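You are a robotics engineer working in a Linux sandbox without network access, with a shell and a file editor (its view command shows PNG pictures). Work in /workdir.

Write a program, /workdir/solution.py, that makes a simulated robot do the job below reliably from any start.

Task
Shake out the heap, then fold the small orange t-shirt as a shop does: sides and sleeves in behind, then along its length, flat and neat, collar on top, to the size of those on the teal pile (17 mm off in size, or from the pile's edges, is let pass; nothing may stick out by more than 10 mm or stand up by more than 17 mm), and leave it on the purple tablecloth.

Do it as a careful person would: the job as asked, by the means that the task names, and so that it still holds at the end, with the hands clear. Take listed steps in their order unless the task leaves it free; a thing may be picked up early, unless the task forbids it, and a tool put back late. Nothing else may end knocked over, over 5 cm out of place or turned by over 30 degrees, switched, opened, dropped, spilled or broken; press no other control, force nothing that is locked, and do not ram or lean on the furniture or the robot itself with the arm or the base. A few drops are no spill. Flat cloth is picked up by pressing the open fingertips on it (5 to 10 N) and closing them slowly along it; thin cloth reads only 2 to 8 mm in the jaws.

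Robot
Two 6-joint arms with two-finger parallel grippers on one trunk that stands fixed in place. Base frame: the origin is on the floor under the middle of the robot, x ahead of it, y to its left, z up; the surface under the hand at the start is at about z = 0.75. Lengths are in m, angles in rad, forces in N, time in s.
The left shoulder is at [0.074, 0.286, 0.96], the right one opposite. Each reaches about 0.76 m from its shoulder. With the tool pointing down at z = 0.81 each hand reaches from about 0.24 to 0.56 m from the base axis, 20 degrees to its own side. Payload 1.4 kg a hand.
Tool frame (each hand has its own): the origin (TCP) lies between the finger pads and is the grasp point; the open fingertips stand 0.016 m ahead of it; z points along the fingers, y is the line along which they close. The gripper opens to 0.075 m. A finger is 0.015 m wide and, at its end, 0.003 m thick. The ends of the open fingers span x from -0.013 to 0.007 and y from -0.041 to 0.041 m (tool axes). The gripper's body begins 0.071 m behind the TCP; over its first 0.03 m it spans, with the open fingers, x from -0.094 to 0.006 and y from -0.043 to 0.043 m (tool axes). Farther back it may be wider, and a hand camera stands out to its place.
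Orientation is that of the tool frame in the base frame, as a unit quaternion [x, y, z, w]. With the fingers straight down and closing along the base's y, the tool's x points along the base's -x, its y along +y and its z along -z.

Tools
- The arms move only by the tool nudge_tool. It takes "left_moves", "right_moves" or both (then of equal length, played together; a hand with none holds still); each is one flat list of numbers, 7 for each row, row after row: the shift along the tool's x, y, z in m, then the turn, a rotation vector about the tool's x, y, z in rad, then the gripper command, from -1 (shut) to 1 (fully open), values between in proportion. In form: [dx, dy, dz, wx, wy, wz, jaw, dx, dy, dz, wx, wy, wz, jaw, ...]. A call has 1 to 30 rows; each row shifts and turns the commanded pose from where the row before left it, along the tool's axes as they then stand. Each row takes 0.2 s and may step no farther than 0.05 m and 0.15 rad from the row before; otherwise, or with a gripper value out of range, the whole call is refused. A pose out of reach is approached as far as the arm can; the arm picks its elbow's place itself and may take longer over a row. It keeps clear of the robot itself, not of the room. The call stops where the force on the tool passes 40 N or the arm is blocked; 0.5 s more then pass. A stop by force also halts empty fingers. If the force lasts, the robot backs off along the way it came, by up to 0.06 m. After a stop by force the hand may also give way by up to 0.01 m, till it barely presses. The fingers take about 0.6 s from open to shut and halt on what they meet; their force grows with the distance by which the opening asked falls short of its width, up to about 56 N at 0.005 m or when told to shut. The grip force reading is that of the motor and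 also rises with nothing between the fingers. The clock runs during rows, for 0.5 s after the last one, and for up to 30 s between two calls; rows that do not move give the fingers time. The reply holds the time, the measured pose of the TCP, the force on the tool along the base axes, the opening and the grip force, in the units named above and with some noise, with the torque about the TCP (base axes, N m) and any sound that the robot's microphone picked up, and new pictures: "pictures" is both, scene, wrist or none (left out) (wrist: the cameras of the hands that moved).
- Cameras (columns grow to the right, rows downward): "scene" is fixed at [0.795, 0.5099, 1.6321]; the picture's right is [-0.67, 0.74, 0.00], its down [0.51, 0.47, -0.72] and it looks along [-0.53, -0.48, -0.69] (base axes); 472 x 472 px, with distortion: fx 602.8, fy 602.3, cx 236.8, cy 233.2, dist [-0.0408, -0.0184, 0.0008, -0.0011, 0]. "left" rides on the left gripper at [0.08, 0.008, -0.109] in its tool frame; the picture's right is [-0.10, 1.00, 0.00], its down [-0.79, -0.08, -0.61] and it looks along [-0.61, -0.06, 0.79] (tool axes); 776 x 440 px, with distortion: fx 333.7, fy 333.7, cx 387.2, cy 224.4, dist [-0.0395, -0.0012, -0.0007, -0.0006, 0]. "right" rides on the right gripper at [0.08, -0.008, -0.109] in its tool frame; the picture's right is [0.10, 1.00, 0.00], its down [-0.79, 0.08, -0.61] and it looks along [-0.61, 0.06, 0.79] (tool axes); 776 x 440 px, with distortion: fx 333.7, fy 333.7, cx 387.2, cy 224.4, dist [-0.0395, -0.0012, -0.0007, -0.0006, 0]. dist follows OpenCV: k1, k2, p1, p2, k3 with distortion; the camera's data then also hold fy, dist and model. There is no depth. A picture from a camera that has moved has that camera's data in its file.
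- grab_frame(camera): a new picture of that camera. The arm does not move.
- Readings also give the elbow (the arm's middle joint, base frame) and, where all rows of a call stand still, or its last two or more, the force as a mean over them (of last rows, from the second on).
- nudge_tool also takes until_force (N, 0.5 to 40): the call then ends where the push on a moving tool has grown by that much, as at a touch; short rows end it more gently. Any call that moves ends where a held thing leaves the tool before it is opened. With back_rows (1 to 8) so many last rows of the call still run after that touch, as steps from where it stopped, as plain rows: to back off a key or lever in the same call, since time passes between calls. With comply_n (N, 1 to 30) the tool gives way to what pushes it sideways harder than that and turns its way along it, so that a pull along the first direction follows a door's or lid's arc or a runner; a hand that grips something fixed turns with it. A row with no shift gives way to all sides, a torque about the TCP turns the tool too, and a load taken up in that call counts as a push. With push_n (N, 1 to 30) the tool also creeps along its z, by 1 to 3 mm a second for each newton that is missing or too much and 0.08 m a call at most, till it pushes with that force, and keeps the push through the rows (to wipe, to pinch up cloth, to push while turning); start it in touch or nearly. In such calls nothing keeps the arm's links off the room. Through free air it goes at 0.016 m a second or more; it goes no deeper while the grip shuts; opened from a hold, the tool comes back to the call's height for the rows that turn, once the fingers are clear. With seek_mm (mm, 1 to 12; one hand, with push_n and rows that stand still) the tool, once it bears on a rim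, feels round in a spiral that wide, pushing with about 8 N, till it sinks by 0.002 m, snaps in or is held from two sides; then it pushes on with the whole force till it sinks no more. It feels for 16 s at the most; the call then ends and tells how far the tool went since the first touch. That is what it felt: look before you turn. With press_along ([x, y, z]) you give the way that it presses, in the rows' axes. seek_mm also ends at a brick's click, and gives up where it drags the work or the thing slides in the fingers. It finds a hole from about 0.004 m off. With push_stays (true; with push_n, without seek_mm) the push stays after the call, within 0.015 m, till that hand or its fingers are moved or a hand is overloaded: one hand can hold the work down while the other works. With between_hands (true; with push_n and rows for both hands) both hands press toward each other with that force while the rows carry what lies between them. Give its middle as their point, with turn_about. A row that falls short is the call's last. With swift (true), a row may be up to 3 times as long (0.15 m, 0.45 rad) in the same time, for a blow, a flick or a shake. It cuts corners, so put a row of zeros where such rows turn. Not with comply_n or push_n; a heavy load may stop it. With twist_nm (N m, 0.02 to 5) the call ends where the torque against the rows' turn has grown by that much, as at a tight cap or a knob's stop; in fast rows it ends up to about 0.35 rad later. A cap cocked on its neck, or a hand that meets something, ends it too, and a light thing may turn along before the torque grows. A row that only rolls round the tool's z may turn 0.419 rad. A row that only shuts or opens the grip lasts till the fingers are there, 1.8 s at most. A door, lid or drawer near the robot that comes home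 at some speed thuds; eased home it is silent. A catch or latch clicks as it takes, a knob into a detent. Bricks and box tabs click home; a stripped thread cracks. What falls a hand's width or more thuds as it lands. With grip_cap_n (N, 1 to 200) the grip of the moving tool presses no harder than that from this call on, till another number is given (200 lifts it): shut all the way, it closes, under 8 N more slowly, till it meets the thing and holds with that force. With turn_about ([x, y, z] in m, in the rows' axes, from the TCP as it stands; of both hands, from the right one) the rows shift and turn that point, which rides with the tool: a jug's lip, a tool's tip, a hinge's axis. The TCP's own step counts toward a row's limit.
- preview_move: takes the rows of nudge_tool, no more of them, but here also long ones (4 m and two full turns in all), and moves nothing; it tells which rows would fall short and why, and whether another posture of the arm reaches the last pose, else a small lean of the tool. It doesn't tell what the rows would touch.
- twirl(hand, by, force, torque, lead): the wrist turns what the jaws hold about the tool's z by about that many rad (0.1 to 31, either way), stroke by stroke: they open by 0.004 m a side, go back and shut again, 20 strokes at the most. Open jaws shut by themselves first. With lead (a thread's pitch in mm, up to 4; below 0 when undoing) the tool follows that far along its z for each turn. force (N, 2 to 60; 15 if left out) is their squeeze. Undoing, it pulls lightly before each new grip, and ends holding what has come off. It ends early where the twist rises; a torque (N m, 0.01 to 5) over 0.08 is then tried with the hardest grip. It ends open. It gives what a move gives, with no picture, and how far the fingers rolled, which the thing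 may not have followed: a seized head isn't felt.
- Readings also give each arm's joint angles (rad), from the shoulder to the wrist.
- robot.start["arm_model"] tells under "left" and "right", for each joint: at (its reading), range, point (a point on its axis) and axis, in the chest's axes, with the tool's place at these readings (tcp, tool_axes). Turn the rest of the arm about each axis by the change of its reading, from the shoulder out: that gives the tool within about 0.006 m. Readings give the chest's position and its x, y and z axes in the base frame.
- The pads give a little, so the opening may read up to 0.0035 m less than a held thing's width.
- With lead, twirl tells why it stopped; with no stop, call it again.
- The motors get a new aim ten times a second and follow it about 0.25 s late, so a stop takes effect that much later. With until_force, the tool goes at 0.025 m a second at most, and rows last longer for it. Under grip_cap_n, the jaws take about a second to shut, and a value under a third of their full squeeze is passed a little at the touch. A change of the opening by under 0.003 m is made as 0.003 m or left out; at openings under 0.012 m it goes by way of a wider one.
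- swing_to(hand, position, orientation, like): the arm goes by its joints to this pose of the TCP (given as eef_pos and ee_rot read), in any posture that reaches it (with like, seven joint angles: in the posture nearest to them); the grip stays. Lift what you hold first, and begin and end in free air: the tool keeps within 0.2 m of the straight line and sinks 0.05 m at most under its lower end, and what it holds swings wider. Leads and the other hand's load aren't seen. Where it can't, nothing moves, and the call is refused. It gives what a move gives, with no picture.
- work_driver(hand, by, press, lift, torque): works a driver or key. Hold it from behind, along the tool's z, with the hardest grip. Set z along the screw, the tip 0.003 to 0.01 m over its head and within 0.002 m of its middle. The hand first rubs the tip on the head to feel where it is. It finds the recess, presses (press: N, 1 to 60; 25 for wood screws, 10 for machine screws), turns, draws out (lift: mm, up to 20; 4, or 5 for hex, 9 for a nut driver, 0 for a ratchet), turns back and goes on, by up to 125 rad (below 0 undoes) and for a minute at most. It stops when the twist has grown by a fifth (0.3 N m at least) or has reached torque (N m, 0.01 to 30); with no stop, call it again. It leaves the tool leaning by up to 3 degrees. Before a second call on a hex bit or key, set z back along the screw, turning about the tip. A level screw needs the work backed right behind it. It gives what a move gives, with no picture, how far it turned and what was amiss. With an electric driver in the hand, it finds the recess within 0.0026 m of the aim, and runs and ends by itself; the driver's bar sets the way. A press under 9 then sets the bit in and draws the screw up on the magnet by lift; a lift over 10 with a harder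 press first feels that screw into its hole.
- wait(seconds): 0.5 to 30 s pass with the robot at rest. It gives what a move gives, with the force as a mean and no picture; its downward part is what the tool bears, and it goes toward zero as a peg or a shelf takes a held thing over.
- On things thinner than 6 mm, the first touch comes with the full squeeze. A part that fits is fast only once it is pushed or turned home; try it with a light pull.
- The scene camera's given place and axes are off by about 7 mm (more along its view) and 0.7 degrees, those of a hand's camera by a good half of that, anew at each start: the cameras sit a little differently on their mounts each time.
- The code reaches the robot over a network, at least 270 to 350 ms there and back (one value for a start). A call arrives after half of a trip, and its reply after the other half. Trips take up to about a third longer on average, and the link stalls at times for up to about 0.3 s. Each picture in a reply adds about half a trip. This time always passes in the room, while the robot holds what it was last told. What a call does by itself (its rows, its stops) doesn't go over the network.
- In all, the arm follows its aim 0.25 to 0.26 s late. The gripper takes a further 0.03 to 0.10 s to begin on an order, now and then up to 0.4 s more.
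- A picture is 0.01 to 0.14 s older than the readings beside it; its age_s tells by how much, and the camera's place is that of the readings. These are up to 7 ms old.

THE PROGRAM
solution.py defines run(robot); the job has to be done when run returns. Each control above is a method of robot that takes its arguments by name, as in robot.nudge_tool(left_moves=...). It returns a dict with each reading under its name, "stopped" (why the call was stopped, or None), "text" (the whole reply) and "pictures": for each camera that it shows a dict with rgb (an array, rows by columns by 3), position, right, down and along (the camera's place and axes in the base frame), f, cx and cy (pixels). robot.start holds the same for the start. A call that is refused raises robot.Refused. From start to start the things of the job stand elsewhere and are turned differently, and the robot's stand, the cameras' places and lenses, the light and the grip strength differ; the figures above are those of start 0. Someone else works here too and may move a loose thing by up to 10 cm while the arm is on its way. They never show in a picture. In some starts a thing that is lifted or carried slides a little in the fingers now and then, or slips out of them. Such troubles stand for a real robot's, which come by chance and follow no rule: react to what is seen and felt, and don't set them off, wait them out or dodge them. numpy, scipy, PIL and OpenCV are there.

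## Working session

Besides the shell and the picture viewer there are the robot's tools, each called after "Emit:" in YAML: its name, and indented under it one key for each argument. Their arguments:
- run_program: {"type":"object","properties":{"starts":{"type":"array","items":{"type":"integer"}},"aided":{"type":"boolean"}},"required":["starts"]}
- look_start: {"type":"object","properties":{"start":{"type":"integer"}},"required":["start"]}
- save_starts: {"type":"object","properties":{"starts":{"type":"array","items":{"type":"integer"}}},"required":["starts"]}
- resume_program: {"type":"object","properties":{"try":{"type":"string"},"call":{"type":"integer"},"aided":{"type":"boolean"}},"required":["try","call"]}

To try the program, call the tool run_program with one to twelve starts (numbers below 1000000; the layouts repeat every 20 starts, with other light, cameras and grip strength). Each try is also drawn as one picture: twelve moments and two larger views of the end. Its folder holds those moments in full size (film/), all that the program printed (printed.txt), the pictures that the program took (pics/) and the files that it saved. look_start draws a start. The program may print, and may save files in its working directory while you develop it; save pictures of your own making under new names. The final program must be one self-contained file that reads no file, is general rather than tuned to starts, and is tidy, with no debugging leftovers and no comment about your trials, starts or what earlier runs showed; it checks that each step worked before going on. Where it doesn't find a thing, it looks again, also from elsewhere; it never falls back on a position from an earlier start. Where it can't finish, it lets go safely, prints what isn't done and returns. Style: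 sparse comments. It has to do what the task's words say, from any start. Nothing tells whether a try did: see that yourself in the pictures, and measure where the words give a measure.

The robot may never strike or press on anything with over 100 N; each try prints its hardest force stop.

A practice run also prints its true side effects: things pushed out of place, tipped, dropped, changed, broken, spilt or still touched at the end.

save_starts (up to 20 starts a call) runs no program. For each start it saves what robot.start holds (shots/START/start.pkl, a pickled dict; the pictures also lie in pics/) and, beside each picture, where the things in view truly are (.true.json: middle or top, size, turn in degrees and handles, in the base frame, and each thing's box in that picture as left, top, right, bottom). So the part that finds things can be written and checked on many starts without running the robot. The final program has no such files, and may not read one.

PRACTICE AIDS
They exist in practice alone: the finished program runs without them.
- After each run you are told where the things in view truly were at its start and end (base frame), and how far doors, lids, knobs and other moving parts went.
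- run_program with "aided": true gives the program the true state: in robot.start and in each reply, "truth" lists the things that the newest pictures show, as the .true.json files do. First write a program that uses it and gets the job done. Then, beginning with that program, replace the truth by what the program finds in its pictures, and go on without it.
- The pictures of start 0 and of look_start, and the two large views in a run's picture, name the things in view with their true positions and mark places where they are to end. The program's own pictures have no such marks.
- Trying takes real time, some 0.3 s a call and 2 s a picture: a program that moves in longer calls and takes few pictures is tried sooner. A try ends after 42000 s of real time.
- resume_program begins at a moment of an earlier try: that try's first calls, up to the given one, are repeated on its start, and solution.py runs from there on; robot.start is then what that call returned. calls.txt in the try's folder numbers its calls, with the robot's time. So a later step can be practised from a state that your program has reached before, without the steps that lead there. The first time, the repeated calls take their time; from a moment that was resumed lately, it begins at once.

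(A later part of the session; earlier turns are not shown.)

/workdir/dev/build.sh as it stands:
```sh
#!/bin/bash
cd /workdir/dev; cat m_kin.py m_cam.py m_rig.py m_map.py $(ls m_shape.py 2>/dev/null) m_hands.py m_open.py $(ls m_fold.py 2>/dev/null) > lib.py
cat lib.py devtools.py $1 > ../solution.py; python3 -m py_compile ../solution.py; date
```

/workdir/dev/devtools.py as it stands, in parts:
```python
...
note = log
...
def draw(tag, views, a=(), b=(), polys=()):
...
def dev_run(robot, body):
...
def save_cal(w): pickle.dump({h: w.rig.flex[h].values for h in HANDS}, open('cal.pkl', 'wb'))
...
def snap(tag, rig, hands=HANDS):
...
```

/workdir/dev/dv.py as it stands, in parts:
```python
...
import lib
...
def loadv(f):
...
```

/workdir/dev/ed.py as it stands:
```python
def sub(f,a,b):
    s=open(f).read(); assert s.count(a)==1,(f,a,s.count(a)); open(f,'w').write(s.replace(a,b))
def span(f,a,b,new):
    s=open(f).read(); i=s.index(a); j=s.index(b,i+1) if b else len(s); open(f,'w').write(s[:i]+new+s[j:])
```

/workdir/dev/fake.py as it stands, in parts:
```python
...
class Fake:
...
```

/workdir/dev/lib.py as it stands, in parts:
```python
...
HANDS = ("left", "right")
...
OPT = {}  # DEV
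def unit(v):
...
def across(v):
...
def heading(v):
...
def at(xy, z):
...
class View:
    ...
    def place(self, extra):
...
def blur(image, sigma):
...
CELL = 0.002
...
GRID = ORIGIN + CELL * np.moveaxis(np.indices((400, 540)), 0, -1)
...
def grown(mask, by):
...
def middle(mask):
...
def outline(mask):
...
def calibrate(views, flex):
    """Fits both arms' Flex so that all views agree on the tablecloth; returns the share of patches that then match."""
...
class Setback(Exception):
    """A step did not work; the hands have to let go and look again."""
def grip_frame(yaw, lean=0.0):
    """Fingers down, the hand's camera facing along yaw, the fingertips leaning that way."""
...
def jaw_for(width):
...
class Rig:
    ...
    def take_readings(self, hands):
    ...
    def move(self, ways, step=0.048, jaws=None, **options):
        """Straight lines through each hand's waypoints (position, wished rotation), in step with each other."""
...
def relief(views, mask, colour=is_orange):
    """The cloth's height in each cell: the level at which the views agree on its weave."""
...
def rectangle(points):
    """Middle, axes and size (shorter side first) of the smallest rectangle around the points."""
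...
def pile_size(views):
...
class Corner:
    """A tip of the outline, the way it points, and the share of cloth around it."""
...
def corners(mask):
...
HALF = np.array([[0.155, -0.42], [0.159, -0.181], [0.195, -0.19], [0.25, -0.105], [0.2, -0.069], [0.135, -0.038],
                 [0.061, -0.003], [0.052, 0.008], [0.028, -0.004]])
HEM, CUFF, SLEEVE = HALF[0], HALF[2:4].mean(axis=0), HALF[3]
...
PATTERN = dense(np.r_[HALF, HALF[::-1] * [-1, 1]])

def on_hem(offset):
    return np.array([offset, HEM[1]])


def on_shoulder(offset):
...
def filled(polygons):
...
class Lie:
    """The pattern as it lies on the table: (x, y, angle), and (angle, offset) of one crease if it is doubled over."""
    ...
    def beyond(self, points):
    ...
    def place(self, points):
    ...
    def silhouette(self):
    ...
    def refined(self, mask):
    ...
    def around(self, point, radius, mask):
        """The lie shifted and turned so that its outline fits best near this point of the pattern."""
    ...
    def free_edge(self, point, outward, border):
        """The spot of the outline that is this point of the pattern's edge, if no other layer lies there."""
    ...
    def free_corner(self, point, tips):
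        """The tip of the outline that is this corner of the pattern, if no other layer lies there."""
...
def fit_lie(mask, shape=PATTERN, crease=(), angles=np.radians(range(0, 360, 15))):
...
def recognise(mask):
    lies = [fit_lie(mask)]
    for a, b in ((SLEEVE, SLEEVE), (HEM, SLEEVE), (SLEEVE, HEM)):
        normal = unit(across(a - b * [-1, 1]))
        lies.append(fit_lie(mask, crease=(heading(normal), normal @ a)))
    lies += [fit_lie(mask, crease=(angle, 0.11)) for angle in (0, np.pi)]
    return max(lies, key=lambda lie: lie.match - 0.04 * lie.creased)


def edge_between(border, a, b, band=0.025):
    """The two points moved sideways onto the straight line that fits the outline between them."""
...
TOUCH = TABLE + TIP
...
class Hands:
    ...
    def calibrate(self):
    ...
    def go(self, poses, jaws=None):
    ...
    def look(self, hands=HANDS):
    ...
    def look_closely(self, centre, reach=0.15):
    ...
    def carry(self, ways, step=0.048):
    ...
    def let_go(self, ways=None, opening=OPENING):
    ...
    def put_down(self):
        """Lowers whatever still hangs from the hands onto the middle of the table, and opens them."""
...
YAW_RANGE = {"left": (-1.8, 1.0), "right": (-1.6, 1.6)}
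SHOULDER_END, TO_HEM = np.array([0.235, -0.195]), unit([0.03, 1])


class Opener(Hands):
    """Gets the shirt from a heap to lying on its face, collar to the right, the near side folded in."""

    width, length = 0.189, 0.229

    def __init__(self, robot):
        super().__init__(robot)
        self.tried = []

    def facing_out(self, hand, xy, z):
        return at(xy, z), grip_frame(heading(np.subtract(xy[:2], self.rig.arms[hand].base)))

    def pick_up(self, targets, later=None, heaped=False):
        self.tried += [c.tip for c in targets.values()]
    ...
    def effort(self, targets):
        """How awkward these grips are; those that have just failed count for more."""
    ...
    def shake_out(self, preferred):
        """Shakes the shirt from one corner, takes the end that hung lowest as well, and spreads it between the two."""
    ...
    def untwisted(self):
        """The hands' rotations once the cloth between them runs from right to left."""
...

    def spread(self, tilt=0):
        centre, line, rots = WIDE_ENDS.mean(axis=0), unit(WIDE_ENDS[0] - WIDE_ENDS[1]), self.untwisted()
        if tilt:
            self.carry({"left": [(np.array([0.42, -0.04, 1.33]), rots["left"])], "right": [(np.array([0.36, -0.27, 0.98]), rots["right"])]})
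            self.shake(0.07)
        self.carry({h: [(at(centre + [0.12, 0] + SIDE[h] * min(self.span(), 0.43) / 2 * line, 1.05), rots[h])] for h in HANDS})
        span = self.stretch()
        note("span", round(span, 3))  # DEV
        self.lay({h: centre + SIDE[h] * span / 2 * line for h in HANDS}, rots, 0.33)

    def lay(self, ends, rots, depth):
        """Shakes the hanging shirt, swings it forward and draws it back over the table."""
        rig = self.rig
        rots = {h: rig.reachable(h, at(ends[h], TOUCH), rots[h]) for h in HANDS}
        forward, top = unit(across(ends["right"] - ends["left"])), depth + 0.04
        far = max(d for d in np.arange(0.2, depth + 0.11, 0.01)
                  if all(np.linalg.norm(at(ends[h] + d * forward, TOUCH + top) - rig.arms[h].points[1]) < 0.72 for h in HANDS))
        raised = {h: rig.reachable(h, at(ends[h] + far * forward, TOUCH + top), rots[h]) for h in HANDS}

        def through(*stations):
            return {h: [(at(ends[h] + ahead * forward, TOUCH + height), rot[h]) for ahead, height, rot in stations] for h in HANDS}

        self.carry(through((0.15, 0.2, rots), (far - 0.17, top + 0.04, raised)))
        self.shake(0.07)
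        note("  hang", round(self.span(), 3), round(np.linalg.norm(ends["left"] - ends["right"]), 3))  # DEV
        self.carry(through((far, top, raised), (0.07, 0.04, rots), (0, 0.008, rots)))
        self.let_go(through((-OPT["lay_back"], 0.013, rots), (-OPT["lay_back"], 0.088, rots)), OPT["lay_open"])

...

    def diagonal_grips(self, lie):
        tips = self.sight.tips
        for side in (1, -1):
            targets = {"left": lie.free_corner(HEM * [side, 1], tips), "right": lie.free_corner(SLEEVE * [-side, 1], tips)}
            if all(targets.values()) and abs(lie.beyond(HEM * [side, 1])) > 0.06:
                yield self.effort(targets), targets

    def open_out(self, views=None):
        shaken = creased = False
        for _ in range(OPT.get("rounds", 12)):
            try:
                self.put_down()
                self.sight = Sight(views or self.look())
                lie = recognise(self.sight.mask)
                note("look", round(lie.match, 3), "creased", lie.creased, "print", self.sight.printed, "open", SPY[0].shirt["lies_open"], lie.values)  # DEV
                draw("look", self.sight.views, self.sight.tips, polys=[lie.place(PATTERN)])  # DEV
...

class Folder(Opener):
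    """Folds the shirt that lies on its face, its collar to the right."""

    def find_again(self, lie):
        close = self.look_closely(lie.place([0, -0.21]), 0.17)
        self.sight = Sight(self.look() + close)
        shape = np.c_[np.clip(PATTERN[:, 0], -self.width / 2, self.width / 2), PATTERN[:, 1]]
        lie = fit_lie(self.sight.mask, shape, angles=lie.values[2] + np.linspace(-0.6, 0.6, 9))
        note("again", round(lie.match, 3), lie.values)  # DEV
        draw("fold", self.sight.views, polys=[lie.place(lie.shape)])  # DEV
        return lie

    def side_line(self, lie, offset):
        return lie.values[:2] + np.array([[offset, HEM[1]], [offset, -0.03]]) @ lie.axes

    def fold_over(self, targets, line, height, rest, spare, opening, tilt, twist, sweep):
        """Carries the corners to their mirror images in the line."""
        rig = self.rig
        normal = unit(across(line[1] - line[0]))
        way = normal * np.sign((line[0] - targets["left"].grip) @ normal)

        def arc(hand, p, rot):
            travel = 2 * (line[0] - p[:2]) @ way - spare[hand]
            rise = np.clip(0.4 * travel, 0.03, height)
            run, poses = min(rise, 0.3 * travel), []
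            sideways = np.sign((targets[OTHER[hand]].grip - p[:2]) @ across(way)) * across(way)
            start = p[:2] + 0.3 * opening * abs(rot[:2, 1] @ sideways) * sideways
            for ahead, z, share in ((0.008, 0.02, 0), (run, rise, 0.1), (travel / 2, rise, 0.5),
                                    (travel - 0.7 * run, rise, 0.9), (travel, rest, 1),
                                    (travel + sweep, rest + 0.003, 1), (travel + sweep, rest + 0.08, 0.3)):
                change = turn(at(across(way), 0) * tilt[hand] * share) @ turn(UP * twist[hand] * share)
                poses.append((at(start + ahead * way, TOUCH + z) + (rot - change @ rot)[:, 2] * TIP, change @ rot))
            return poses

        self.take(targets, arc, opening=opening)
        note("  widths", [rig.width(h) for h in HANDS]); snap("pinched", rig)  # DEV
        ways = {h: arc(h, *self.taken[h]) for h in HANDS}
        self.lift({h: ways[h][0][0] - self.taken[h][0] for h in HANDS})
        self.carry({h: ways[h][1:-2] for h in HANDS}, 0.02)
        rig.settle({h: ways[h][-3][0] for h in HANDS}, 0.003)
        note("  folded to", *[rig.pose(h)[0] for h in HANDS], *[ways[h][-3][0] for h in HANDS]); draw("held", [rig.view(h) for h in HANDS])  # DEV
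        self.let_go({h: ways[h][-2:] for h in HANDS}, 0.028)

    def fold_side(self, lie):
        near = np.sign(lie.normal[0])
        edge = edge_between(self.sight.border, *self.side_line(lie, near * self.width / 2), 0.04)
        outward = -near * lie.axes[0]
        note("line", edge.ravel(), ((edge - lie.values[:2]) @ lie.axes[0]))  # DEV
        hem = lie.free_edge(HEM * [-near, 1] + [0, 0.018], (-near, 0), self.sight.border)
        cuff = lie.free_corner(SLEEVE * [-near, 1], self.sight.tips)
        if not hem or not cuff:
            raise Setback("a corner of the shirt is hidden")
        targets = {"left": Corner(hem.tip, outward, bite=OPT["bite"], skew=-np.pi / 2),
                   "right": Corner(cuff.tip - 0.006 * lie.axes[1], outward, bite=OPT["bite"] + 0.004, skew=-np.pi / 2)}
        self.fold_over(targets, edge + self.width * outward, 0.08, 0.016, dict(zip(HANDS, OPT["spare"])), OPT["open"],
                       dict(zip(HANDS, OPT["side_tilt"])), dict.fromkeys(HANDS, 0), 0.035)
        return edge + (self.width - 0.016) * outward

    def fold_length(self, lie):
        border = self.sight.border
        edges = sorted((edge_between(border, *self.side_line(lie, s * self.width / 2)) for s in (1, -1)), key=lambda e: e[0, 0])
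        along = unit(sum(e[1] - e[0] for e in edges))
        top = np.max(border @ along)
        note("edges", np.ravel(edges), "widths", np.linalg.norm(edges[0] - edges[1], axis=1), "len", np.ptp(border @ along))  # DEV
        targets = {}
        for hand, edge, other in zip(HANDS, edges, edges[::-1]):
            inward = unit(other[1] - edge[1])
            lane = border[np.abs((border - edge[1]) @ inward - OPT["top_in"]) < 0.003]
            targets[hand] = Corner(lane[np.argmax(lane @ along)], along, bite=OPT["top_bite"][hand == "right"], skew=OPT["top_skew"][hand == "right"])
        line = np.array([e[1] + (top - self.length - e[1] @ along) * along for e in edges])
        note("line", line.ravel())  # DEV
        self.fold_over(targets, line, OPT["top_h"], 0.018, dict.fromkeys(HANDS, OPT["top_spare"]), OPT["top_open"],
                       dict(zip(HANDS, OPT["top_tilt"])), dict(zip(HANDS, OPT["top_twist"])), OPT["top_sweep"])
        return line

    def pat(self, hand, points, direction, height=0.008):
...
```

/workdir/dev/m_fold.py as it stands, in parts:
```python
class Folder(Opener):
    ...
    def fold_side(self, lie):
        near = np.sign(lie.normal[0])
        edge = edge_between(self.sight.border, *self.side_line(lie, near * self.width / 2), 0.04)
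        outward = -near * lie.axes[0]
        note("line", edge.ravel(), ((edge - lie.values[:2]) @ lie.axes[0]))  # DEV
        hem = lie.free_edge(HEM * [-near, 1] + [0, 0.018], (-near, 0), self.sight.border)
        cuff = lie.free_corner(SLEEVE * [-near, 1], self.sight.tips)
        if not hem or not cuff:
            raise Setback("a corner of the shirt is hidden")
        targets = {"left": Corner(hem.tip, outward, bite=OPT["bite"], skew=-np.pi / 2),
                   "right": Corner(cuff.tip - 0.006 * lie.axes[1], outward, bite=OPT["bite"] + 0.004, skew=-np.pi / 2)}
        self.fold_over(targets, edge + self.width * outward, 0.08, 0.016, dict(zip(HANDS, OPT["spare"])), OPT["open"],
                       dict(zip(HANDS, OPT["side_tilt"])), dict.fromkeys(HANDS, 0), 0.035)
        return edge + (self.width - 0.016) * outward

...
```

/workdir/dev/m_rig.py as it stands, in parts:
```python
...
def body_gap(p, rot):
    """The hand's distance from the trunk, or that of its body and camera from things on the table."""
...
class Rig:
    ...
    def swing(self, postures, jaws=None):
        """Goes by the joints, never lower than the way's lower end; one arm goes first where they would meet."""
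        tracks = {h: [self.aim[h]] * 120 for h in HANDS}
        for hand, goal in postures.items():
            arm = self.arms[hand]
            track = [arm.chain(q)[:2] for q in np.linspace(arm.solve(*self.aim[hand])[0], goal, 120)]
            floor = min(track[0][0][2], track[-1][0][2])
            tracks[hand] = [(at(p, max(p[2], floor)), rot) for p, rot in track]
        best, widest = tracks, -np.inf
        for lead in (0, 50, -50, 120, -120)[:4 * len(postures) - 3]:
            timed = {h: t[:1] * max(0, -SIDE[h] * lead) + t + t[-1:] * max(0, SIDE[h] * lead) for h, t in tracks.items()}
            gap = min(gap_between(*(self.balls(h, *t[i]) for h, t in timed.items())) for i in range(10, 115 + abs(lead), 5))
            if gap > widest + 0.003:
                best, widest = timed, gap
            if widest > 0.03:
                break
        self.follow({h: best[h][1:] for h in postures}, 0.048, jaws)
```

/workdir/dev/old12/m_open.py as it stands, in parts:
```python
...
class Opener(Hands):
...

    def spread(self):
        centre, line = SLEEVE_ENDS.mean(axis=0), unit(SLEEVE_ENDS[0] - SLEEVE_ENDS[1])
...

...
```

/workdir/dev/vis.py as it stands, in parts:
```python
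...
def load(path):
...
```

```bash
cd /workdir/dev; python3 - <<'E'
from ed import *
span('m_open.py','SHOULDER_END, TO_HEM','class Opener','''SLEEVE_END, SHOULDER_END, TO_HEM = np.array([0.235, -0.35]), np.array([0.24, -0.235]), np.array([0.0, 1.0])


''')
sub('m_open.py','''    width, length = 0.189, 0.229

''','')
sub('m_open.py','''        self.tried = []

    def facing_out''','''        self.tried = []
        self.width = self.length = None

    def facing_out''')
sub('m_open.py','''    def spread(self, tilt=0):''','''    def spread(self):''')
span('m_open.py','        if tilt:','        self.carry({h: [(at(centre + [0.12','')
sub('m_open.py','np.arange(0.2, depth + 0.11, 0.01)','np.arange(0.2, depth + 0.13, 0.01)')
span('m_open.py','        self.carry(through((far, top, raised), (0.07','    def diagonal_grips','''        if OPT["drag"]:
            self.carry(through((far - 0.03, top, raised), (far, depth - 0.015, raised)), 0.035)
            if OPT.get("film"): snap("hang", rig, ["scene"])  # DEV
            self.carry(through((far - 0.1, depth - 0.13, rots), (depth - 0.12, depth - 0.165, rots), (0.06, 0.04, rots),
                               (0, 0.008, rots)), OPT["drag"])
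        else:
            self.carry(through((far, top, raised), (0.07, 0.04, rots), (0, 0.008, rots)))
        self.let_go(through((0, 0.088, rots)), OPT["lay_open"])

    def lay_lengthwise(self, targets, points):
        """Hangs the shirt from a shoulder and the hem, and lays it on its other face."""
        span = np.linalg.norm(points[0] - points[1]) - 0.034 + OPT["taut"]
        right = SHOULDER_END if abs(points[0][0]) < 0.13 else SLEEVE_END
        ends = {"left": right + span * TO_HEM, "right": right}
        square = unit(targets["left"].tip - targets["right"].tip) @ TO_HEM > 0.9
        self.pick_up(targets, lambda hand, _, rot: [(at(ends[hand], TOUCH), rot)] if square else [])
        note("lengthwise", np.ravel(points), round(span, 3), round(self.span(), 3))  # DEV
        self.lay(ends, self.untwisted(), 0.255 + abs(points[0][0]))

    def lengthwise_grips(self, lie, shoulder_offset, hem_offset):
        """Pairs of a shoulder and the hem below it: effort, grips, and their points in the pattern."""
        sight = self.sight
        for side in (1, -1):
            top, hem = on_shoulder(side * shoulder_offset), on_hem(side * hem_offset)
            high = lie.around(on_shoulder(top[0] - 0.06 * side), 0.14, sight.mask).free_edge(top, (0, 1), sight.border)
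            low = lie.around(HEM * [side, 1], 0.09, sight.mask).free_edge(hem, (0, -1), sight.border)
            if not low and hem_offset > 0.13:
                hem = HEM * [side, 1]
                low = lie.free_corner(hem, sight.tips)
            if high and low and across(high.tip - low.tip) @ (low.tip - sight.middle) > 0:
                targets = {"left": low, "right": high}
                yield self.effort(targets), targets, (top, hem)

''')
span('m_open.py','    def open_out(self',None,'''    def side_line(self, lie, offset):
        return lie.values[:2] + np.array([[offset, HEM[1]], [offset, -0.03]]) @ lie.axes

    def near_edge(self, lie):
        return edge_between(self.sight.border, *self.side_line(lie, np.sign(lie.normal[0]) * self.width / 2), 0.04)

    def flaw(self, lie):
        """How far the first side's fold is from its place, and the rest from smooth; up to 1 is neat."""
        sight, far, edge = self.sight, [-np.sign(lie.normal[0]), 1], self.near_edge(lie)
        outward = unit(across(edge[1] - edge[0]))
        neck = (lie.around(np.zeros(2), 0.11, sight.mask).values[:2] - edge[0]) @ outward
        side = (edge_between(sight.border, *lie.place(HALF[:2] * far), 0.03) - edge[0]) @ outward
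        body = filled([lie.place(np.array([[0, -0.4], [0.135, -0.4], [0.135, -0.06], [0.09, -0.06], [0.09, -0.21], [0, -0.21]]) * far)])
        heights = relief(sight.views, sight.mask)[body]
        ridge = np.percentile(heights, 95) - np.percentile(heights, 20)
        note("flaw", "neck %.3f" % neck, side, np.percentile(heights, [20, 50, 95, 100]))  # DEV
        return max(abs(neck - self.width / 2) / 0.015, np.abs(side - self.width / 2 - 0.165).max() / 0.018, ridge / 0.011)

    def open_out(self, views=None):
        shaken = creased = False
        lays = 0
        for _ in range(OPT["rounds"]):
            try:
                self.put_down()
                self.sight = Sight(views or self.look())
                lie = recognise(self.sight.mask)
                note("look", round(lie.match, 3), "creased", lie.creased, "print", self.sight.printed, "open", SPY[0].shirt["lies_open"], round(self.sight.mask.sum() / FULL_AREA, 2), lie.values)  # DEV
                draw("look", self.sight.views, self.sight.tips, polys=[lie.place(PATTERN)])  # DEV
                patience = 1 + max(0, lays - OPT["lays"] - 4) / 8
                if creased and abs(lie.normal[0]) > 0.98 and lie.match > 0.92 and not self.sight.printed:
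                    self.sight = Sight(self.sight.views + self.look_closely(self.sight.middle, 0.17))
                    draw("laid", self.sight.views)  # DEV
                    lie = lie.refined(self.sight.mask)
                    if self.flaw(lie) < patience and lays >= OPT["lays"]:
                        return lie
                creased = False
                if _ == OPT["rounds"] - 1: break  # DEV
                known = shaken and lie.match > 0.84
                lies_open = known and self.sight.printed and self.sight.mask.sum() / FULL_AREA > 1 - OPT["cover"] * patience
                folding = lies_open and easiest(self.lengthwise_grips(lie, self.width / 2 + 0.016, self.width / 2))
                turning = known and not folding and easiest(self.lengthwise_grips(lie, OPT["wide"], 0.14))
                diagonal = known and not folding and not turning and easiest(self.diagonal_grips(lie))
                if folding or turning:
                    self.lay_lengthwise(*(folding or turning))
                    creased, lays = bool(folding), lays + 1
                elif diagonal:
                    self.pick_up(*diagonal)
                    self.spread()
                else:
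                    if not views:
                        self.sight = Sight(self.sight.views + self.look_closely(self.sight.middle))
                    self.shake_out([lie.free_corner(SLEEVE * [s, 1], self.sight.tips) for s in (1, -1) if lie.match > 0.78])
                    shaken = True
            except Setback as setback:
                note("SETBACK", setback)  # DEV
                creased = False
            views = None
        raise Setback("the shirt would not lie open")
''')
sub('m_open.py','class Opener','''def easiest(choices):
    effort, *choice = min(choices, key=lambda c: c[0], default=(np.inf,))
    return choice if effort < np.inf else None


class Opener''')
sub('m_shape.py','\n\ndef on_hem','FULL_AREA = cv2.contourArea(np.float32(PATTERN / CELL))\n\n\ndef on_hem')
sub('m_shape.py','lies += [fit_lie(mask, crease=(angle, 0.11)) for angle in (0, np.pi)]','lies += [fit_lie(mask, crease=(angle, offset)) for angle in (0, np.pi) for offset in (0.1, 0.17)]')

span('m_fold.py','    def side_line','    def fold_over','')
sub('m_fold.py','''        close = self.look_closely(lie.place([0, -0.21]), 0.17)
        self.sight = Sight(self.look() + close)''','''        self.look_over(lie.place([0, -0.21]), 0.17)''')
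sub('m_fold.py','    def find_again','''    def look_over(self, centre, reach=0.15):
        close = self.look_closely(centre, reach)
        self.sight = Sight(self.look() + close)

    def find_again''')
sub('m_fold.py','''                poses.append((at(start + ahead * way, TOUCH + z) +''','''                z += 0.014 * abs((change @ rot)[2, 1])
                poses.append((at(start + ahead * way, TOUCH + z) +''')
sub('m_fold.py','''        near = np.sign(lie.normal[0])
        edge = edge_between(self.sight.border, *self.side_line(lie, near * self.width / 2), 0.04)
''','''        near, edge = np.sign(lie.normal[0]), self.near_edge(lie)
''')
sub('m_fold.py','0.08, 0.016, dict(zip','0.08, OPT["side_rest"], dict(zip')
sub('m_fold.py','''        return edge + (self.width - 0.016) * outward
''','')
span('m_fold.py','        targets = {}\n','        line = np.array([e[1]','''        targets = {}
        for hand, edge, other in zip(HANDS, edges, edges[::-1]):
            for inside in OPT["top_in"] + np.array([0, 0.007, 0.014, 0.021]):
                lane = border[np.abs((border - edge[1]) @ unit(other[1] - edge[1]) - inside) < 0.003]
                targets[hand] = Corner(lane[np.argmax(lane @ along)], along, bite=OPT["top_bite"][hand == "right"], skew=OPT["top_skew"][hand == "right"])
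                if targets[hand].grip[0] > 0.242:
                    break
''')
sub('m_fold.py','OPT["top_h"], 0.018,','OPT["top_h"], OPT["top_rest"],')
span('m_fold.py','        return line\n',None,'''        return line.mean(axis=0) - self.length / 2 * along

    def inspect(self, centre):
        self.look_over(centre)
        packet = Packet(self.sight)
        draw("packet", self.sight.views); note("packet", packet.size, "out %.3f hem %.3f top %.3f med %.3f" % (packet.sticks_out, packet.collar_lead, packet.top, packet.level), SPY[0].shirt["top_z"], SPY[0].shirt["neck"][2])  # DEV
        return packet

    def pat(self, points, yaw, opening):
        """Presses lightly on each point with the left hand's fingertips."""
        rig, rot = self.rig, grip_frame(yaw)
        self.go({"left": (at(points[0], TOUCH + 0.06), rot)}, {"left": jaw_for(opening)})
        rig.take_readings(["left"])
        rig.move({"left": [(at(p, TOUCH + z), rot) for p in points for z in (0.05, 0.008, OPT["pat_z"], 0.05)]}, 0.015)

    def flatten(self, packet):
        sideways, to_collar = packet.axes
        yaw, crease = heading(-to_collar), packet.centre - (packet.size[1] / 2 - 0.025) * to_collar
        self.pat([crease + s * sideways for s in (-0.013, 0.013, -0.04, 0.04)], yaw, 0.075)
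        for _ in range(2):
            packet = self.inspect(packet.centre)
            if packet.top < 0.031:
                return packet
            self.pat(packet.humps(0.027), yaw, OPT["pat_open"])
        return self.inspect(packet.centre)
''')
sub('m_fold.py','class Folder(','''class Packet:
    """Measures of the folded shirt, whose collar points to the left."""

    def __init__(self, sight):
        self.centre, axes, size = rectangle(sight.border)
        order = np.argsort(np.abs(axes[:, 1]))
        self.axes, self.size = axes[order] * np.sign(np.diag(axes[order]))[:, None], size[order]
        self.printed = sight.printed
        self.heights = ndimage.grey_opening(relief(sight.views, sight.mask) * grown(sight.mask, -0.004), 4)
        self.top, self.level = self.heights.max(), np.median(self.heights[sight.mask])
        u, v = ((sight.border - self.centre) @ self.axes.T).T
        sides = [(way * u)[(way * u > 0) & (np.abs(v) < 0.36 * self.size[1])] for way in (1, -1)]
        crease = -v[(v < 0) & (np.abs(u) < 0.4 * self.size[0])]
        self.sticks_out = max(self.size[[0, 0, 1]] / 2 - [np.median(edge) for edge in (*sides, crease)])
        self.collar_lead = v.max() - v[np.abs(u) > self.size[0] / 2 - 0.012].max()

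    def humps(self, height):
        heights, found = blur(self.heights, 1) + self.heights, []
        while heights.max() > 2 * height and len(found) < 8:
            found.append(GRID[np.unravel_index(heights.argmax(), heights.shape)])
            heights[np.linalg.norm(GRID - found[-1], axis=2) < 0.028] = 0
        return found


class Folder(''')
E
cat > e9.py <<'E'
def options(k):
    i=[4,6,8,10,11,3,5,7,9,13,14,2].index(k)
    st,sp,sr=[((0,0.9),(0.008,0.022),0.018),((0,0.5),(0.008,0.022),0.018),((0,0.9),(0.008,0.012),0.024)][i%3]
    OPT.update(rounds=12, lays=4, film=1, taut=[0.012,0.004][i//2%2], drag=[0.03,0.048,0][i%3], wide=[0.175,0.15][i%2], cover=[0.13,0.17][i%2], lay_open=0.03,
      open=0.028, bite=0.010, side_tilt=st, spare=sp, side_rest=sr,
      top_in=0.015, top_skew=(0.2,2.45), top_twist=(0,0), top_bite=(0.013,0.012), top_open=0.03, top_h=0.06, top_spare=0.022, top_tilt=(0,0), top_sweep=0.04, top_rest=[0.018,0.024,0.03,0.038][i//3],
      pat_z=[0.004,-0.008][i%2], pat_open=[0.02,0.014][i//2%2])
def body(robot,k):
    options(k); note(OPT)
    w=Folder(robot); v=w.calibrate(); save_cal(w); w.width,w.length=pile_size(v); note('pile',w.width,w.length)
    lie=w.open_out(v)
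    w.fold_side(lie)
    lie=w.find_again(lie); note('strip',SPY[0].shirt['top_z'])
    w.flatten(w.inspect(w.fold_length(lie)))
def run(robot): dev_run(robot,body)
E
cat > t1.py <<'E'
from fake import *
from lib import *
import time,sys,os
np.set_printoptions(suppress=True,precision=3)
src=open(os.environ.get('E','e9.py')).read(); draw=lambda *a,**k:None; note=lib.note=print; lib.snap=save_cal=draw
class S: shirt=dict(lies_open=0,neck=[0,0,1],top_z=0,corners=0)
SPY=lib.SPY=[S]; exec(src); options(int(sys.argv[1])); OPT.update(eval('dict(%s)'%sys.argv[2])); options=draw
lib.calibrate=lambda *a:1; lib.register=draw; lib.local_shift=lambda *a:(np.zeros(2),1); pile_size=lib.pile_size=lambda v:(0.186,0.231)
lib.relief=lambda v,m:m*(0.022+0.02*np.exp(-np.sum((GRID-[0.26,0.15])**2,2)/0.0006))
tri=lambda *p:filled([np.array(p)])
clip=lambda a,b:np.c_[np.clip(PATTERN[:,0],a,b),PATTERN[:,1]]
L=Lie(PATTERN,[0.33,-0.27,np.pi,0,0.097]).silhouette(); W=Lie(PATTERN,[0.41,-0.42,np.pi+0.08,-0.08,0.18]).silhouette()
M=[tri([0.33,0.24],[0.3,0.08],[0.44,0.1]),tri([0.3,-0.2],[0.4,-0.2],[0.38,0.12]),Lie(PATTERN,[0.14,-0.215,np.pi/2+0.08,np.pi/2,-0.115]).silhouette(),np.load('diag.npy'),W.copy(),W,L,L,
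 Lie(clip(-0.093,0.093),[0.328,-0.27,np.pi]).silhouette()]+[tri([0.235,-0.05],[0.42,-0.05],[0.425,0.18],[0.235,0.18])]*9
lib.survey=lambda *a:np.zeros((2,400,540),bool)
class Sight:
    def __init__(s,views):
        s.views=views; s.mask=M.pop(0); s.tips,s.middle,s.border=corners(s.mask),middle(s.mask),outline(s.mask); s.room=np.ones(s.mask.shape); s.printed=s.mask is W or len(M)<9
lib.Sight=Sight
Folder.stretch=lambda s:0.47
body(Fake(verbose=len(sys.argv)>3),0)
print(time.process_time())
E
./build.sh e9.py; python3 t1.py 4 "lays=0" | cut -c1-170
```

```text
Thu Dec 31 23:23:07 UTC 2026
{'rounds': 12, 'lays': 0, 'film': 1, 'taut': 0.012, 'drag': 0.03, 'wide': 0.175, 'cover': 0.13, 'lay_open': 0.03, 'open': 0.028, 'bite': 0.01, 'side_tilt': (0, 0.9), 'spa
pile 0.186 0.231
look 0.191 creased True print False open 0 0.08 [ 0.292 -0.118  3.692  1.101 -0.197]
  hover right [0.334 0.223] [0. 0.] 1 yaw 104 out 104 lean 38
  hover left [0.378 0.103] [0. 0.] 1 yaw 85 out 85 lean 0
span 0.47
  hang 0.47 0.47
look 1.0 creased True print False open 0 0.74 [ 0.14  -0.215  1.651  1.571 -0.115]
  hover left [ 0.535 -0.039] [0. 0.] 1 yaw 10 out 50 lean 38
  hover right [ 0.281 -0.439] [0. 0.] 1 yaw -116 out -116 lean 0
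span 0.47
  hang 0.47 0.47
look 0.941 creased True print False open 0 0.67 [ 0.08  -0.396  2.499  0.824 -0.212]
  hover left [0.228 0.013] [0. 0.] 1 yaw -57 out 123 lean -20
  hover right [ 0.533 -0.135] [0. 0.] 1 yaw -34 out -34 lean 10
lengthwise [ 0.175 -0.057  0.14  -0.42 ] 0.343 0.339
  hang 0.343 0.343
look 1.0 creased True print False open 0 0.96 [ 0.41  -0.42   3.222 -0.08   0.18 ]
  hover left [ 0.518 -0.007] [0. 0.] 1 yaw -75 out 95 lean 27
  hover right [ 0.579 -0.335] [0. 0.] 1 yaw 105 out -85 lean -10
lengthwise [-0.175 -0.057 -0.14  -0.42 ] 0.343 0.333
  hang 0.343 0.343
30 l[0.43 0.12 1.18] z[ 0.3 -0.7 -0.6] x[-0.6 -0.7  0.5] r[ 0.31 -0.3   1.03] z[ 0.4  0.5 -0.7] x[-0.1  0.8  0.6] gap 0.13 cam 0.21 right MOUNT
look 1.0 creased True print True open 0 0.96 [ 0.41  -0.42   3.222 -0.08   0.18 ]
  hover left [ 0.472 -0.011] [0. 0.] 1 yaw 75 out 95 lean 0
  hover right [ 0.515 -0.369] [0. 0.] 1 yaw -85 out -85 lean 0
lengthwise [-0.109 -0.026 -0.093 -0.42 ] 0.373 0.361
  hang 0.373 0.373
look 1.0 creased True print False open 0 0.79 [ 0.33  -0.27   3.142 -0.003  0.097]
flaw neck 0.096 [0.251 0.255] [0.022 0.022 0.022 0.022]
line [ 0.234  0.15   0.234 -0.24 ] [0.096 0.096]
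  hover left [0.476 0.132] [0. 0.] 1 yaw -90 out 0 lean 0
  hover right [ 0.566 -0.158] [0. 0.] 1 yaw 70 out 0 lean 20
  widths [0.002, 0.002]
  folded to [0.372 0.132 0.784] [ 0.285 -0.155  0.787] [0.372 0.132 0.784] [ 0.285 -0.155  0.787]
again 1.0 [ 0.328 -0.27   3.139]
strip 0
edges [ 0.236  0.15   0.236 -0.24   0.422  0.15   0.422 -0.24 ] widths [0.186 0.186] len 0.4280000001032073
line [ 0.236 -0.047  0.422 -0.047]
  hover left [ 0.252 -0.247] [0. 0.] 1 yaw -79 out -90 lean 38
  hover right [ 0.404 -0.248] [0. 0.] 1 yaw 50 out -90 lean 10
  widths [0.002, 0.002]
  folded to [0.261 0.131 0.784] [0.397 0.132 0.784] [0.261 0.131 0.784] [0.397 0.132 0.784]
packet [0.191 0.231] out 0.003 hem 0.000 top 0.041 med 0.022 0 1
packet [0.191 0.231] out 0.003 hem 0.000 top 0.041 med 0.022 0 1
packet [0.191 0.231] out 0.003 hem 0.000 top 0.041 med 0.022 0 1
packet [0.191 0.231] out 0.003 hem 0.000 top 0.041 med 0.022 0 1
17.422439335
```

```bash
cd /workdir/dev; python3 - <<'E'
from ed import *
sub('m_rig.py','''            tracks[hand] = [(at(p, max(p[2], floor)), rot) for p, rot in track]
''','''            track = [(at(p, max(p[2], floor)), rot) for p, rot in track]
            tracks[hand] = [(p + max(0, 0.016 - body_gap(p, rot)) * np.array([1, 0, 1]), rot) for p, rot in track]
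''')
sub('m_open.py','if not low and hem_offset > 0.13:','if hem_offset > 0.13 and (not low or lie.beyond(hem) > -0.04):')
E
./build.sh e9.py; python3 t1.py 6 "lays=0" | grep -E "gap|SETB|Error" | cut -c1-170; python3 t1.py 8 "lays=0" | grep -E "gap|SETB|Error|packet" | cut -c1-170;  python3 - <<'E'
import sys; sys.path.insert(0,'/workdir/dev')
from dv import *
for k in (3,7,8,13,6):
    vs,t,n=loadv(f'014_start{k}/d*_patted'); p=Packet(Sight(vs)); print(k,p.size,p.axes.ravel(),round(p.sticks_out,3),round(p.collar_lead,3),p.top,p.level,p.printed,t['top_z'],len(p.humps(0.027)))
E
```

```text
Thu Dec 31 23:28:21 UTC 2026
packet [0.191 0.231] out 0.003 hem 0.000 top 0.041 med 0.022 0 1
packet [0.191 0.231] out 0.003 hem 0.000 top 0.041 med 0.022 0 1
packet [0.191 0.231] out 0.003 hem 0.000 top 0.041 med 0.022 0 1
packet [0.191 0.231] out 0.003 hem 0.000 top 0.041 med 0.022 0 1
3 [0.208 0.232] [ 0.994 -0.11   0.11   0.994] 0.004 0.03 0.032 0.02 True 0.785 8
7 [0.203 0.223] [1. 0. 0. 1.] 0.002 0.024 0.036000000000000004 0.022 True 0.792 8
8 [0.199 0.208] [ 0.999 -0.042  0.042  0.999] 0.005 0.006 0.03 0.022 True 0.783 8
13 [0.207 0.218] [ 0.999 -0.048  0.048  0.999] 0.005 0.017 0.036000000000000004 0.022 True 0.789 8
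6 [0.205 0.205] [ 0.997  0.073 -0.073  0.997] 0.006 0.024 0.046 0.022 True 0.8 8
```

```bash
cd /workdir/dev; python3 - <<'E'
from ed import *
sub('m_fold.py','SPY[0].shirt["top_z"], SPY[0].shirt["neck"][2])','SPY[0].shirt["top_z"], SPY[0].shirt["neck"][2], rectangle(np.array(SPY[0].shirt["corners"])[:, :2])[2])')
sub('m_fold.py','edge + self.width * outward','edge + (self.width - 0.004) * outward')
E
./build.sh e9.py; grep -h "^patted" ../runs/014_start{3,7}/log.txt | head -3
```

```text
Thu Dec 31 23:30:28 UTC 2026
patted 0.785 [0.36, 0.216, 0.752] [[0.441, 0.196, 0.763], [0.249, 0.216, 0.777], [0.235, 0.019, 0.773], [0.428, 0.015, 0.766]]
patted 0.785 [0.36, 0.216, 0.752] [[0.441, 0.196, 0.762], [0.249, 0.216, 0.777], [0.235, 0.018, 0.772], [0.428, 0.012, 0.763]]
patted 0.792 [0.342, 0.2, 0.752] [[0.432, -0.003, 0.768], [0.427, 0.187, 0.752], [0.248, 0.198, 0.778], [0.239, 0.005, 0.769]]
```

Emit:
run_program:
  starts: [4,6,8,10,11,3,5,7,9,13,14,2]
  aided: true

```text
start 4: the program ran to its end; ended at 701 s after 292 calls; force stops 0; side effects: none; picture: runs/015_start4/film.png
truly, at the start (base frame, m): purple tablecloth top [0.48, -0.14, 0.75], turned -90.0 degrees; small orange t-shirt middle [0.375, 0.148, 0.784], its own corners (two of the hem, then the upper outer ends) [[0.305, 0.14, 0.752], [0.363, 0.151, 0.751], [0.409, 0.051, 0.751], [0.323, 0.224, 0.751]], the middle of its top edge [0.463, 0.126, 0.752], 19% lying open; folded teal t-shirt middle [0.686, 0.072, 0.781], turned -62.0 degrees; folded teal t-shirt middle [0.688, 0.06, 0.76], turned -64.0 degrees
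truly, at the end (base frame, m): purple tablecloth top [0.48, -0.14, 0.75], turned -90.0 degrees; small orange t-shirt middle [0.378, -0.204, 0.756], its own corners (two of the hem, then the upper outer ends) [[0.472, 0.019, 0.752], [0.261, 0.004, 0.765], [0.284, -0.357, 0.762], [0.608, -0.269, 0.756]], the middle of its top edge [0.381, -0.39, 0.752], 85% lying open

start 6: the program ran to its end; ended at 642 s after 272 calls; force stops 0; side effects: none; picture: runs/015_start6/film.png
truly, at the start (base frame, m): purple tablecloth top [0.48, -0.14, 0.75], turned -90.0 degrees; small orange t-shirt middle [0.375, 0.148, 0.784], its own corners (two of the hem, then the upper outer ends) [[0.305, 0.14, 0.752], [0.363, 0.151, 0.751], [0.409, 0.051, 0.751], [0.323, 0.224, 0.751]], the middle of its top edge [0.463, 0.126, 0.752], 19% lying open; folded teal t-shirt middle [0.664, 0.122, 0.781], turned -77.0 degrees; folded teal t-shirt middle [0.666, 0.12, 0.76], turned -79.0 degrees
truly, at the end (base frame, m): purple tablecloth top [0.48, -0.14, 0.75], turned -90.0 degrees; small orange t-shirt middle [0.394, -0.184, 0.755], its own corners (two of the hem, then the upper outer ends) [[0.494, 0.053, 0.752], [0.249, 0.015, 0.756], [0.341, -0.325, 0.762], [0.626, -0.262, 0.757]], the middle of its top edge [0.395, -0.375, 0.752], 84% lying open

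start 8: the program ran to its end; ended at 670 s after 270 calls; force stops 0; side effects: none; picture: runs/015_start8/film.png
truly, at the start (base frame, m): purple tablecloth top [0.48, -0.14, 0.75], turned -90.0 degrees; small orange t-shirt middle [0.375, 0.148, 0.784], its own corners (two of the hem, then the upper outer ends) [[0.305, 0.14, 0.752], [0.363, 0.151, 0.751], [0.409, 0.051, 0.751], [0.323, 0.224, 0.751]], the middle of its top edge [0.463, 0.126, 0.752], 19% lying open
truly, at the end (base frame, m): purple tablecloth top [0.48, -0.14, 0.75], turned -90.0 degrees; small orange t-shirt middle [0.357, -0.073, 0.757], its own corners (two of the hem, then the upper outer ends) [[0.265, 0.148, 0.753], [0.433, 0.154, 0.752], [0.568, -0.166, 0.758], [0.367, -0.199, 0.758]], the middle of its top edge [0.331, -0.267, 0.752], 70% lying open; folded teal t-shirt middle [0.711, 0.143, 0.781], turned -82.0 degrees; folded teal t-shirt middle [0.713, 0.14, 0.76], turned -84.0 degrees
truly, parts that move: perfume bottle trigger turns from 0 (shut) to 16 (open) degrees: -0 at the start, -0 to -0 on the way, -0 at the end

start 10: the program ran to its end; ended at 620 s after 254 calls; force stops 0; side effects: none; picture: runs/015_start10/film.png
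truly, at the start (base frame, m): purple tablecloth top [0.48, -0.14, 0.75], turned -90.0 degrees; small orange t-shirt middle [0.375, 0.148, 0.784], its own corners (two of the hem, then the upper outer ends) [[0.305, 0.14, 0.752], [0.363, 0.151, 0.751], [0.409, 0.051, 0.751], [0.323, 0.224, 0.751]], the middle of its top edge [0.463, 0.126, 0.752], 19% lying open; folded teal t-shirt middle [0.661, 0.094, 0.781], turned -106.0 degrees; folded teal t-shirt middle [0.657, 0.086, 0.76], turned -109.0 degrees
truly, at the end (base frame, m): purple tablecloth top [0.48, -0.14, 0.75], turned -90.0 degrees; small orange t-shirt middle [0.352, -0.072, 0.756], its own corners (two of the hem, then the upper outer ends) [[0.276, 0.137, 0.764], [0.449, 0.147, 0.752], [0.561, -0.154, 0.754], [0.358, -0.193, 0.758]], the middle of its top edge [0.332, -0.268, 0.752], 73% lying open; folded teal t-shirt middle [0.661, 0.094, 0.781], turned -106.0 degrees; folded teal t-shirt middle [0.657, 0.086, 0.76], turned -109.0 degrees
truly, parts that move: perfume bottle trigger turns from 0 (shut) to 16 (open) degrees: -0 at the start, -0 to -0 on the way, -0 at the end

start 11: the program ran to its end; ended at 366 s after 151 calls; force stops 6, the hardest at 52 N; side effects: tee child is still touched; picture: runs/015_start11/film.png
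truly, at the start (base frame, m): purple tablecloth top [0.48, -0.14, 0.75], turned -90.0 degrees; small orange t-shirt middle [0.375, 0.148, 0.784], its own corners (two of the hem, then the upper outer ends) [[0.305, 0.14, 0.752], [0.363, 0.151, 0.751], [0.409, 0.051, 0.751], [0.323, 0.224, 0.751]], the middle of its top edge [0.463, 0.126, 0.752], 19% lying open; folded teal t-shirt middle [0.669, 0.161, 0.781], turned -76.0 degrees; folded teal t-shirt middle [0.671, 0.159, 0.76], turned -79.0 degrees
truly, at the end (base frame, m): purple tablecloth top [0.48, -0.14, 0.75], turned -90.0 degrees; small orange t-shirt middle [0.37, -0.066, 1.139], its own corners (two of the hem, then the upper outer ends) [[0.387, 0.123, 1.229], [0.416, 0.134, 1.126], [0.326, -0.053, 0.962], [0.386, -0.186, 1.092]], the middle of its top edge [0.325, -0.25, 1.074], 22% lying open
truly, parts that move: perfume bottle trigger turns from 0 (shut) to 16 (open) degrees: -0 at the start, -0 to -0 on the way, -0 at the end

start 3: the program ran to its end; ended at 582 s after 244 calls; force stops 0; side effects: none; picture: runs/015_start3/film.png
truly, at the start (base frame, m): purple tablecloth top [0.48, -0.14, 0.75], turned -90.0 degrees; small orange t-shirt middle [0.365, 0.132, 0.784], its own corners (two of the hem, then the upper outer ends) [[0.435, 0.139, 0.752], [0.377, 0.129, 0.751], [0.331, 0.229, 0.751], [0.417, 0.056, 0.751]], the middle of its top edge [0.277, 0.154, 0.752], 20% lying open; folded teal t-shirt middle [0.702, 0.141, 0.781], turned -97.0 degrees; folded teal t-shirt middle [0.7, 0.127, 0.76], turned -99.0 degrees
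truly, at the end (base frame, m): purple tablecloth top [0.48, -0.14, 0.75], turned -90.0 degrees; small orange t-shirt middle [0.394, -0.182, 0.756], its own corners (two of the hem, then the upper outer ends) [[0.269, 0.023, 0.754], [0.471, 0.023, 0.752], [0.626, -0.219, 0.756], [0.288, -0.338, 0.765]], the middle of its top edge [0.425, -0.365, 0.753], 82% lying open
truly, parts that move: perfume bottle trigger turns from 0 (shut) to 16 (open) degrees: -0 at the start, -0 to -0 on the way, -0 at the end

start 5: the program ran to its end; ended at 719 s after 280 calls; force stops 0; side effects: none; picture: runs/015_start5/film.png
truly, at the start (base frame, m): purple tablecloth top [0.48, -0.14, 0.75], turned -90.0 degrees; small orange t-shirt middle [0.365, 0.132, 0.784], its own corners (two of the hem, then the upper outer ends) [[0.435, 0.139, 0.752], [0.377, 0.129, 0.751], [0.331, 0.229, 0.751], [0.417, 0.056, 0.751]], the middle of its top edge [0.277, 0.154, 0.752], 20% lying open; folded teal t-shirt middle [0.661, 0.133, 0.781], turned -110.0 degrees; folded teal t-shirt middle [0.656, 0.129, 0.76], turned -113.0 degrees
truly, at the end (base frame, m): purple tablecloth top [0.48, -0.14, 0.75], turned -90.0 degrees; small orange t-shirt middle [0.378, -0.232, 0.758], its own corners (two of the hem, then the upper outer ends) [[0.594, -0.371, 0.752], [0.577, -0.068, 0.762], [0.248, -0.004, 0.762], [0.259, -0.41, 0.772]], the middle of its top edge [0.327, -0.234, 0.752], 74% lying open
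truly, parts that move: perfume bottle trigger turns from 0 (shut) to 16 (open) degrees: -0 at the start, -0 to -0 on the way, -0 at the end

start 7: the program ran to its end; ended at 794 s after 330 calls; force stops 0; side effects: none; picture: runs/015_start7/film.png
truly, at the start (base frame, m): purple tablecloth top [0.48, -0.14, 0.75], turned -90.0 degrees; small orange t-shirt middle [0.365, 0.132, 0.784], its own corners (two of the hem, then the upper outer ends) [[0.435, 0.139, 0.752], [0.377, 0.129, 0.751], [0.331, 0.229, 0.751], [0.417, 0.056, 0.751]], the middle of its top edge [0.277, 0.154, 0.752], 20% lying open; folded teal t-shirt middle [0.683, 0.124, 0.781], turned -74.0 degrees; folded teal t-shirt middle [0.685, 0.122, 0.76], turned -77.0 degrees
truly, at the end (base frame, m): purple tablecloth top [0.48, -0.14, 0.75], turned -90.0 degrees; small orange t-shirt middle [0.395, -0.201, 0.754], its own corners (two of the hem, then the upper outer ends) [[0.522, 0.034, 0.753], [0.249, 0.014, 0.763], [0.337, -0.334, 0.759], [0.62, -0.298, 0.76]], the middle of its top edge [0.381, -0.392, 0.752], 88% lying open
truly, parts that move: perfume bottle trigger turns from 0 (shut) to 16 (open) degrees: -0 at the start, -0 to -0 on the way, -0 at the end

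start 9: the program ran to its end; ended at 627 s after 245 calls; force stops 0; side effects: none; picture: runs/015_start9/film.png
truly, at the start (base frame, m): purple tablecloth top [0.48, -0.14, 0.75], turned -90.0 degrees; small orange t-shirt middle [0.365, 0.132, 0.784], its own corners (two of the hem, then the upper outer ends) [[0.435, 0.139, 0.752], [0.377, 0.129, 0.751], [0.331, 0.229, 0.751], [0.417, 0.056, 0.751]], the middle of its top edge [0.277, 0.154, 0.752], 20% lying open; folded teal t-shirt middle [0.658, 0.125, 0.781], turned -64.0 degrees; folded teal t-shirt middle [0.661, 0.115, 0.76], turned -66.0 degrees
truly, at the end (base frame, m): purple tablecloth top [0.48, -0.14, 0.75], turned -90.0 degrees; small orange t-shirt middle [0.375, -0.204, 0.758], its own corners (two of the hem, then the upper outer ends) [[0.458, -0.008, 0.753], [0.288, -0.004, 0.758], [0.267, -0.356, 0.762], [0.576, -0.246, 0.758]], the middle of its top edge [0.38, -0.378, 0.752], 77% lying open
truly, parts that move: perfume bottle trigger turns from 0 (shut) to 16 (open) degrees: -0 at the start, -0 to -0 on the way, -0 at the end

start 13: the program ran to its end; ended at 707 s after 292 calls; force stops 0; side effects: none; picture: runs/015_start13/film.png
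truly, at the start (base frame, m): purple tablecloth top [0.48, -0.14, 0.75], turned -90.0 degrees; small orange t-shirt middle [0.365, 0.132, 0.784], its own corners (two of the hem, then the upper outer ends) [[0.435, 0.139, 0.752], [0.377, 0.129, 0.751], [0.331, 0.229, 0.751], [0.417, 0.056, 0.751]], the middle of its top edge [0.277, 0.154, 0.752], 20% lying open
truly, at the end (base frame, m): purple tablecloth top [0.48, -0.14, 0.75], turned -90.0 degrees; small orange t-shirt middle [0.382, -0.196, 0.755], its own corners (two of the hem, then the upper outer ends) [[0.489, 0.025, 0.752], [0.258, 0.02, 0.757], [0.321, -0.334, 0.759], [0.604, -0.263, 0.759]], the middle of its top edge [0.378, -0.385, 0.752], 85% lying open
truly, parts that move: perfume bottle trigger turns from 0 (shut) to 16 (open) degrees: -0 at the start, -0 to -0 on the way, -0 at the end

start 14: the program ran to its end; ended at 596 s after 253 calls; force stops 0; side effects: none; picture: runs/015_start14/film.png
truly, at the start (base frame, m): purple tablecloth top [0.48, -0.14, 0.75], turned -90.0 degrees; small orange t-shirt middle [0.365, 0.132, 0.784], its own corners (two of the hem, then the upper outer ends) [[0.435, 0.139, 0.752], [0.377, 0.129, 0.751], [0.331, 0.229, 0.751], [0.417, 0.056, 0.751]], the middle of its top edge [0.277, 0.154, 0.752], 20% lying open
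truly, at the end (base frame, m): purple tablecloth top [0.48, -0.14, 0.75], turned -90.0 degrees; small orange t-shirt middle [0.398, -0.204, 0.757], its own corners (two of the hem, then the upper outer ends) [[0.471, 0.009, 0.752], [0.278, -0.007, 0.76], [0.295, -0.36, 0.761], [0.604, -0.259, 0.754]], the middle of its top edge [0.413, -0.391, 0.752], 78% lying open
truly, parts that move: perfume bottle trigger turns from 0 (shut) to 16 (open) degrees: -0 at the start, -0 to -0 on the way, -0 at the end

start 2: the program ran to its end; ended at 647 s after 270 calls; force stops 0; side effects: none; picture: runs/015_start2/film.png
truly, at the start (base frame, m): purple tablecloth top [0.48, -0.14, 0.75], turned -90.0 degrees; small orange t-shirt middle [0.365, 0.132, 0.784], its own corners (two of the hem, then the upper outer ends) [[0.435, 0.139, 0.752], [0.377, 0.129, 0.751], [0.331, 0.229, 0.751], [0.417, 0.056, 0.751]], the middle of its top edge [0.277, 0.154, 0.752], 20% lying open; folded teal t-shirt middle [0.711, 0.134, 0.781], turned -94.0 degrees; folded teal t-shirt middle [0.709, 0.122, 0.76], turned -96.0 degrees
truly, at the end (base frame, m): purple tablecloth top [0.48, -0.14, 0.75], turned -90.0 degrees; small orange t-shirt middle [0.378, -0.21, 0.757], its own corners (two of the hem, then the upper outer ends) [[0.453, -0.011, 0.752], [0.262, 0.008, 0.755], [0.32, -0.344, 0.76], [0.594, -0.293, 0.754]], the middle of its top edge [0.357, -0.395, 0.752], 79% lying open
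truly, parts that move: perfume bottle trigger turns from 0 (shut) to 16 (open) degrees: -0 at the start, -0 to -0 on the way, -0 at the end
```

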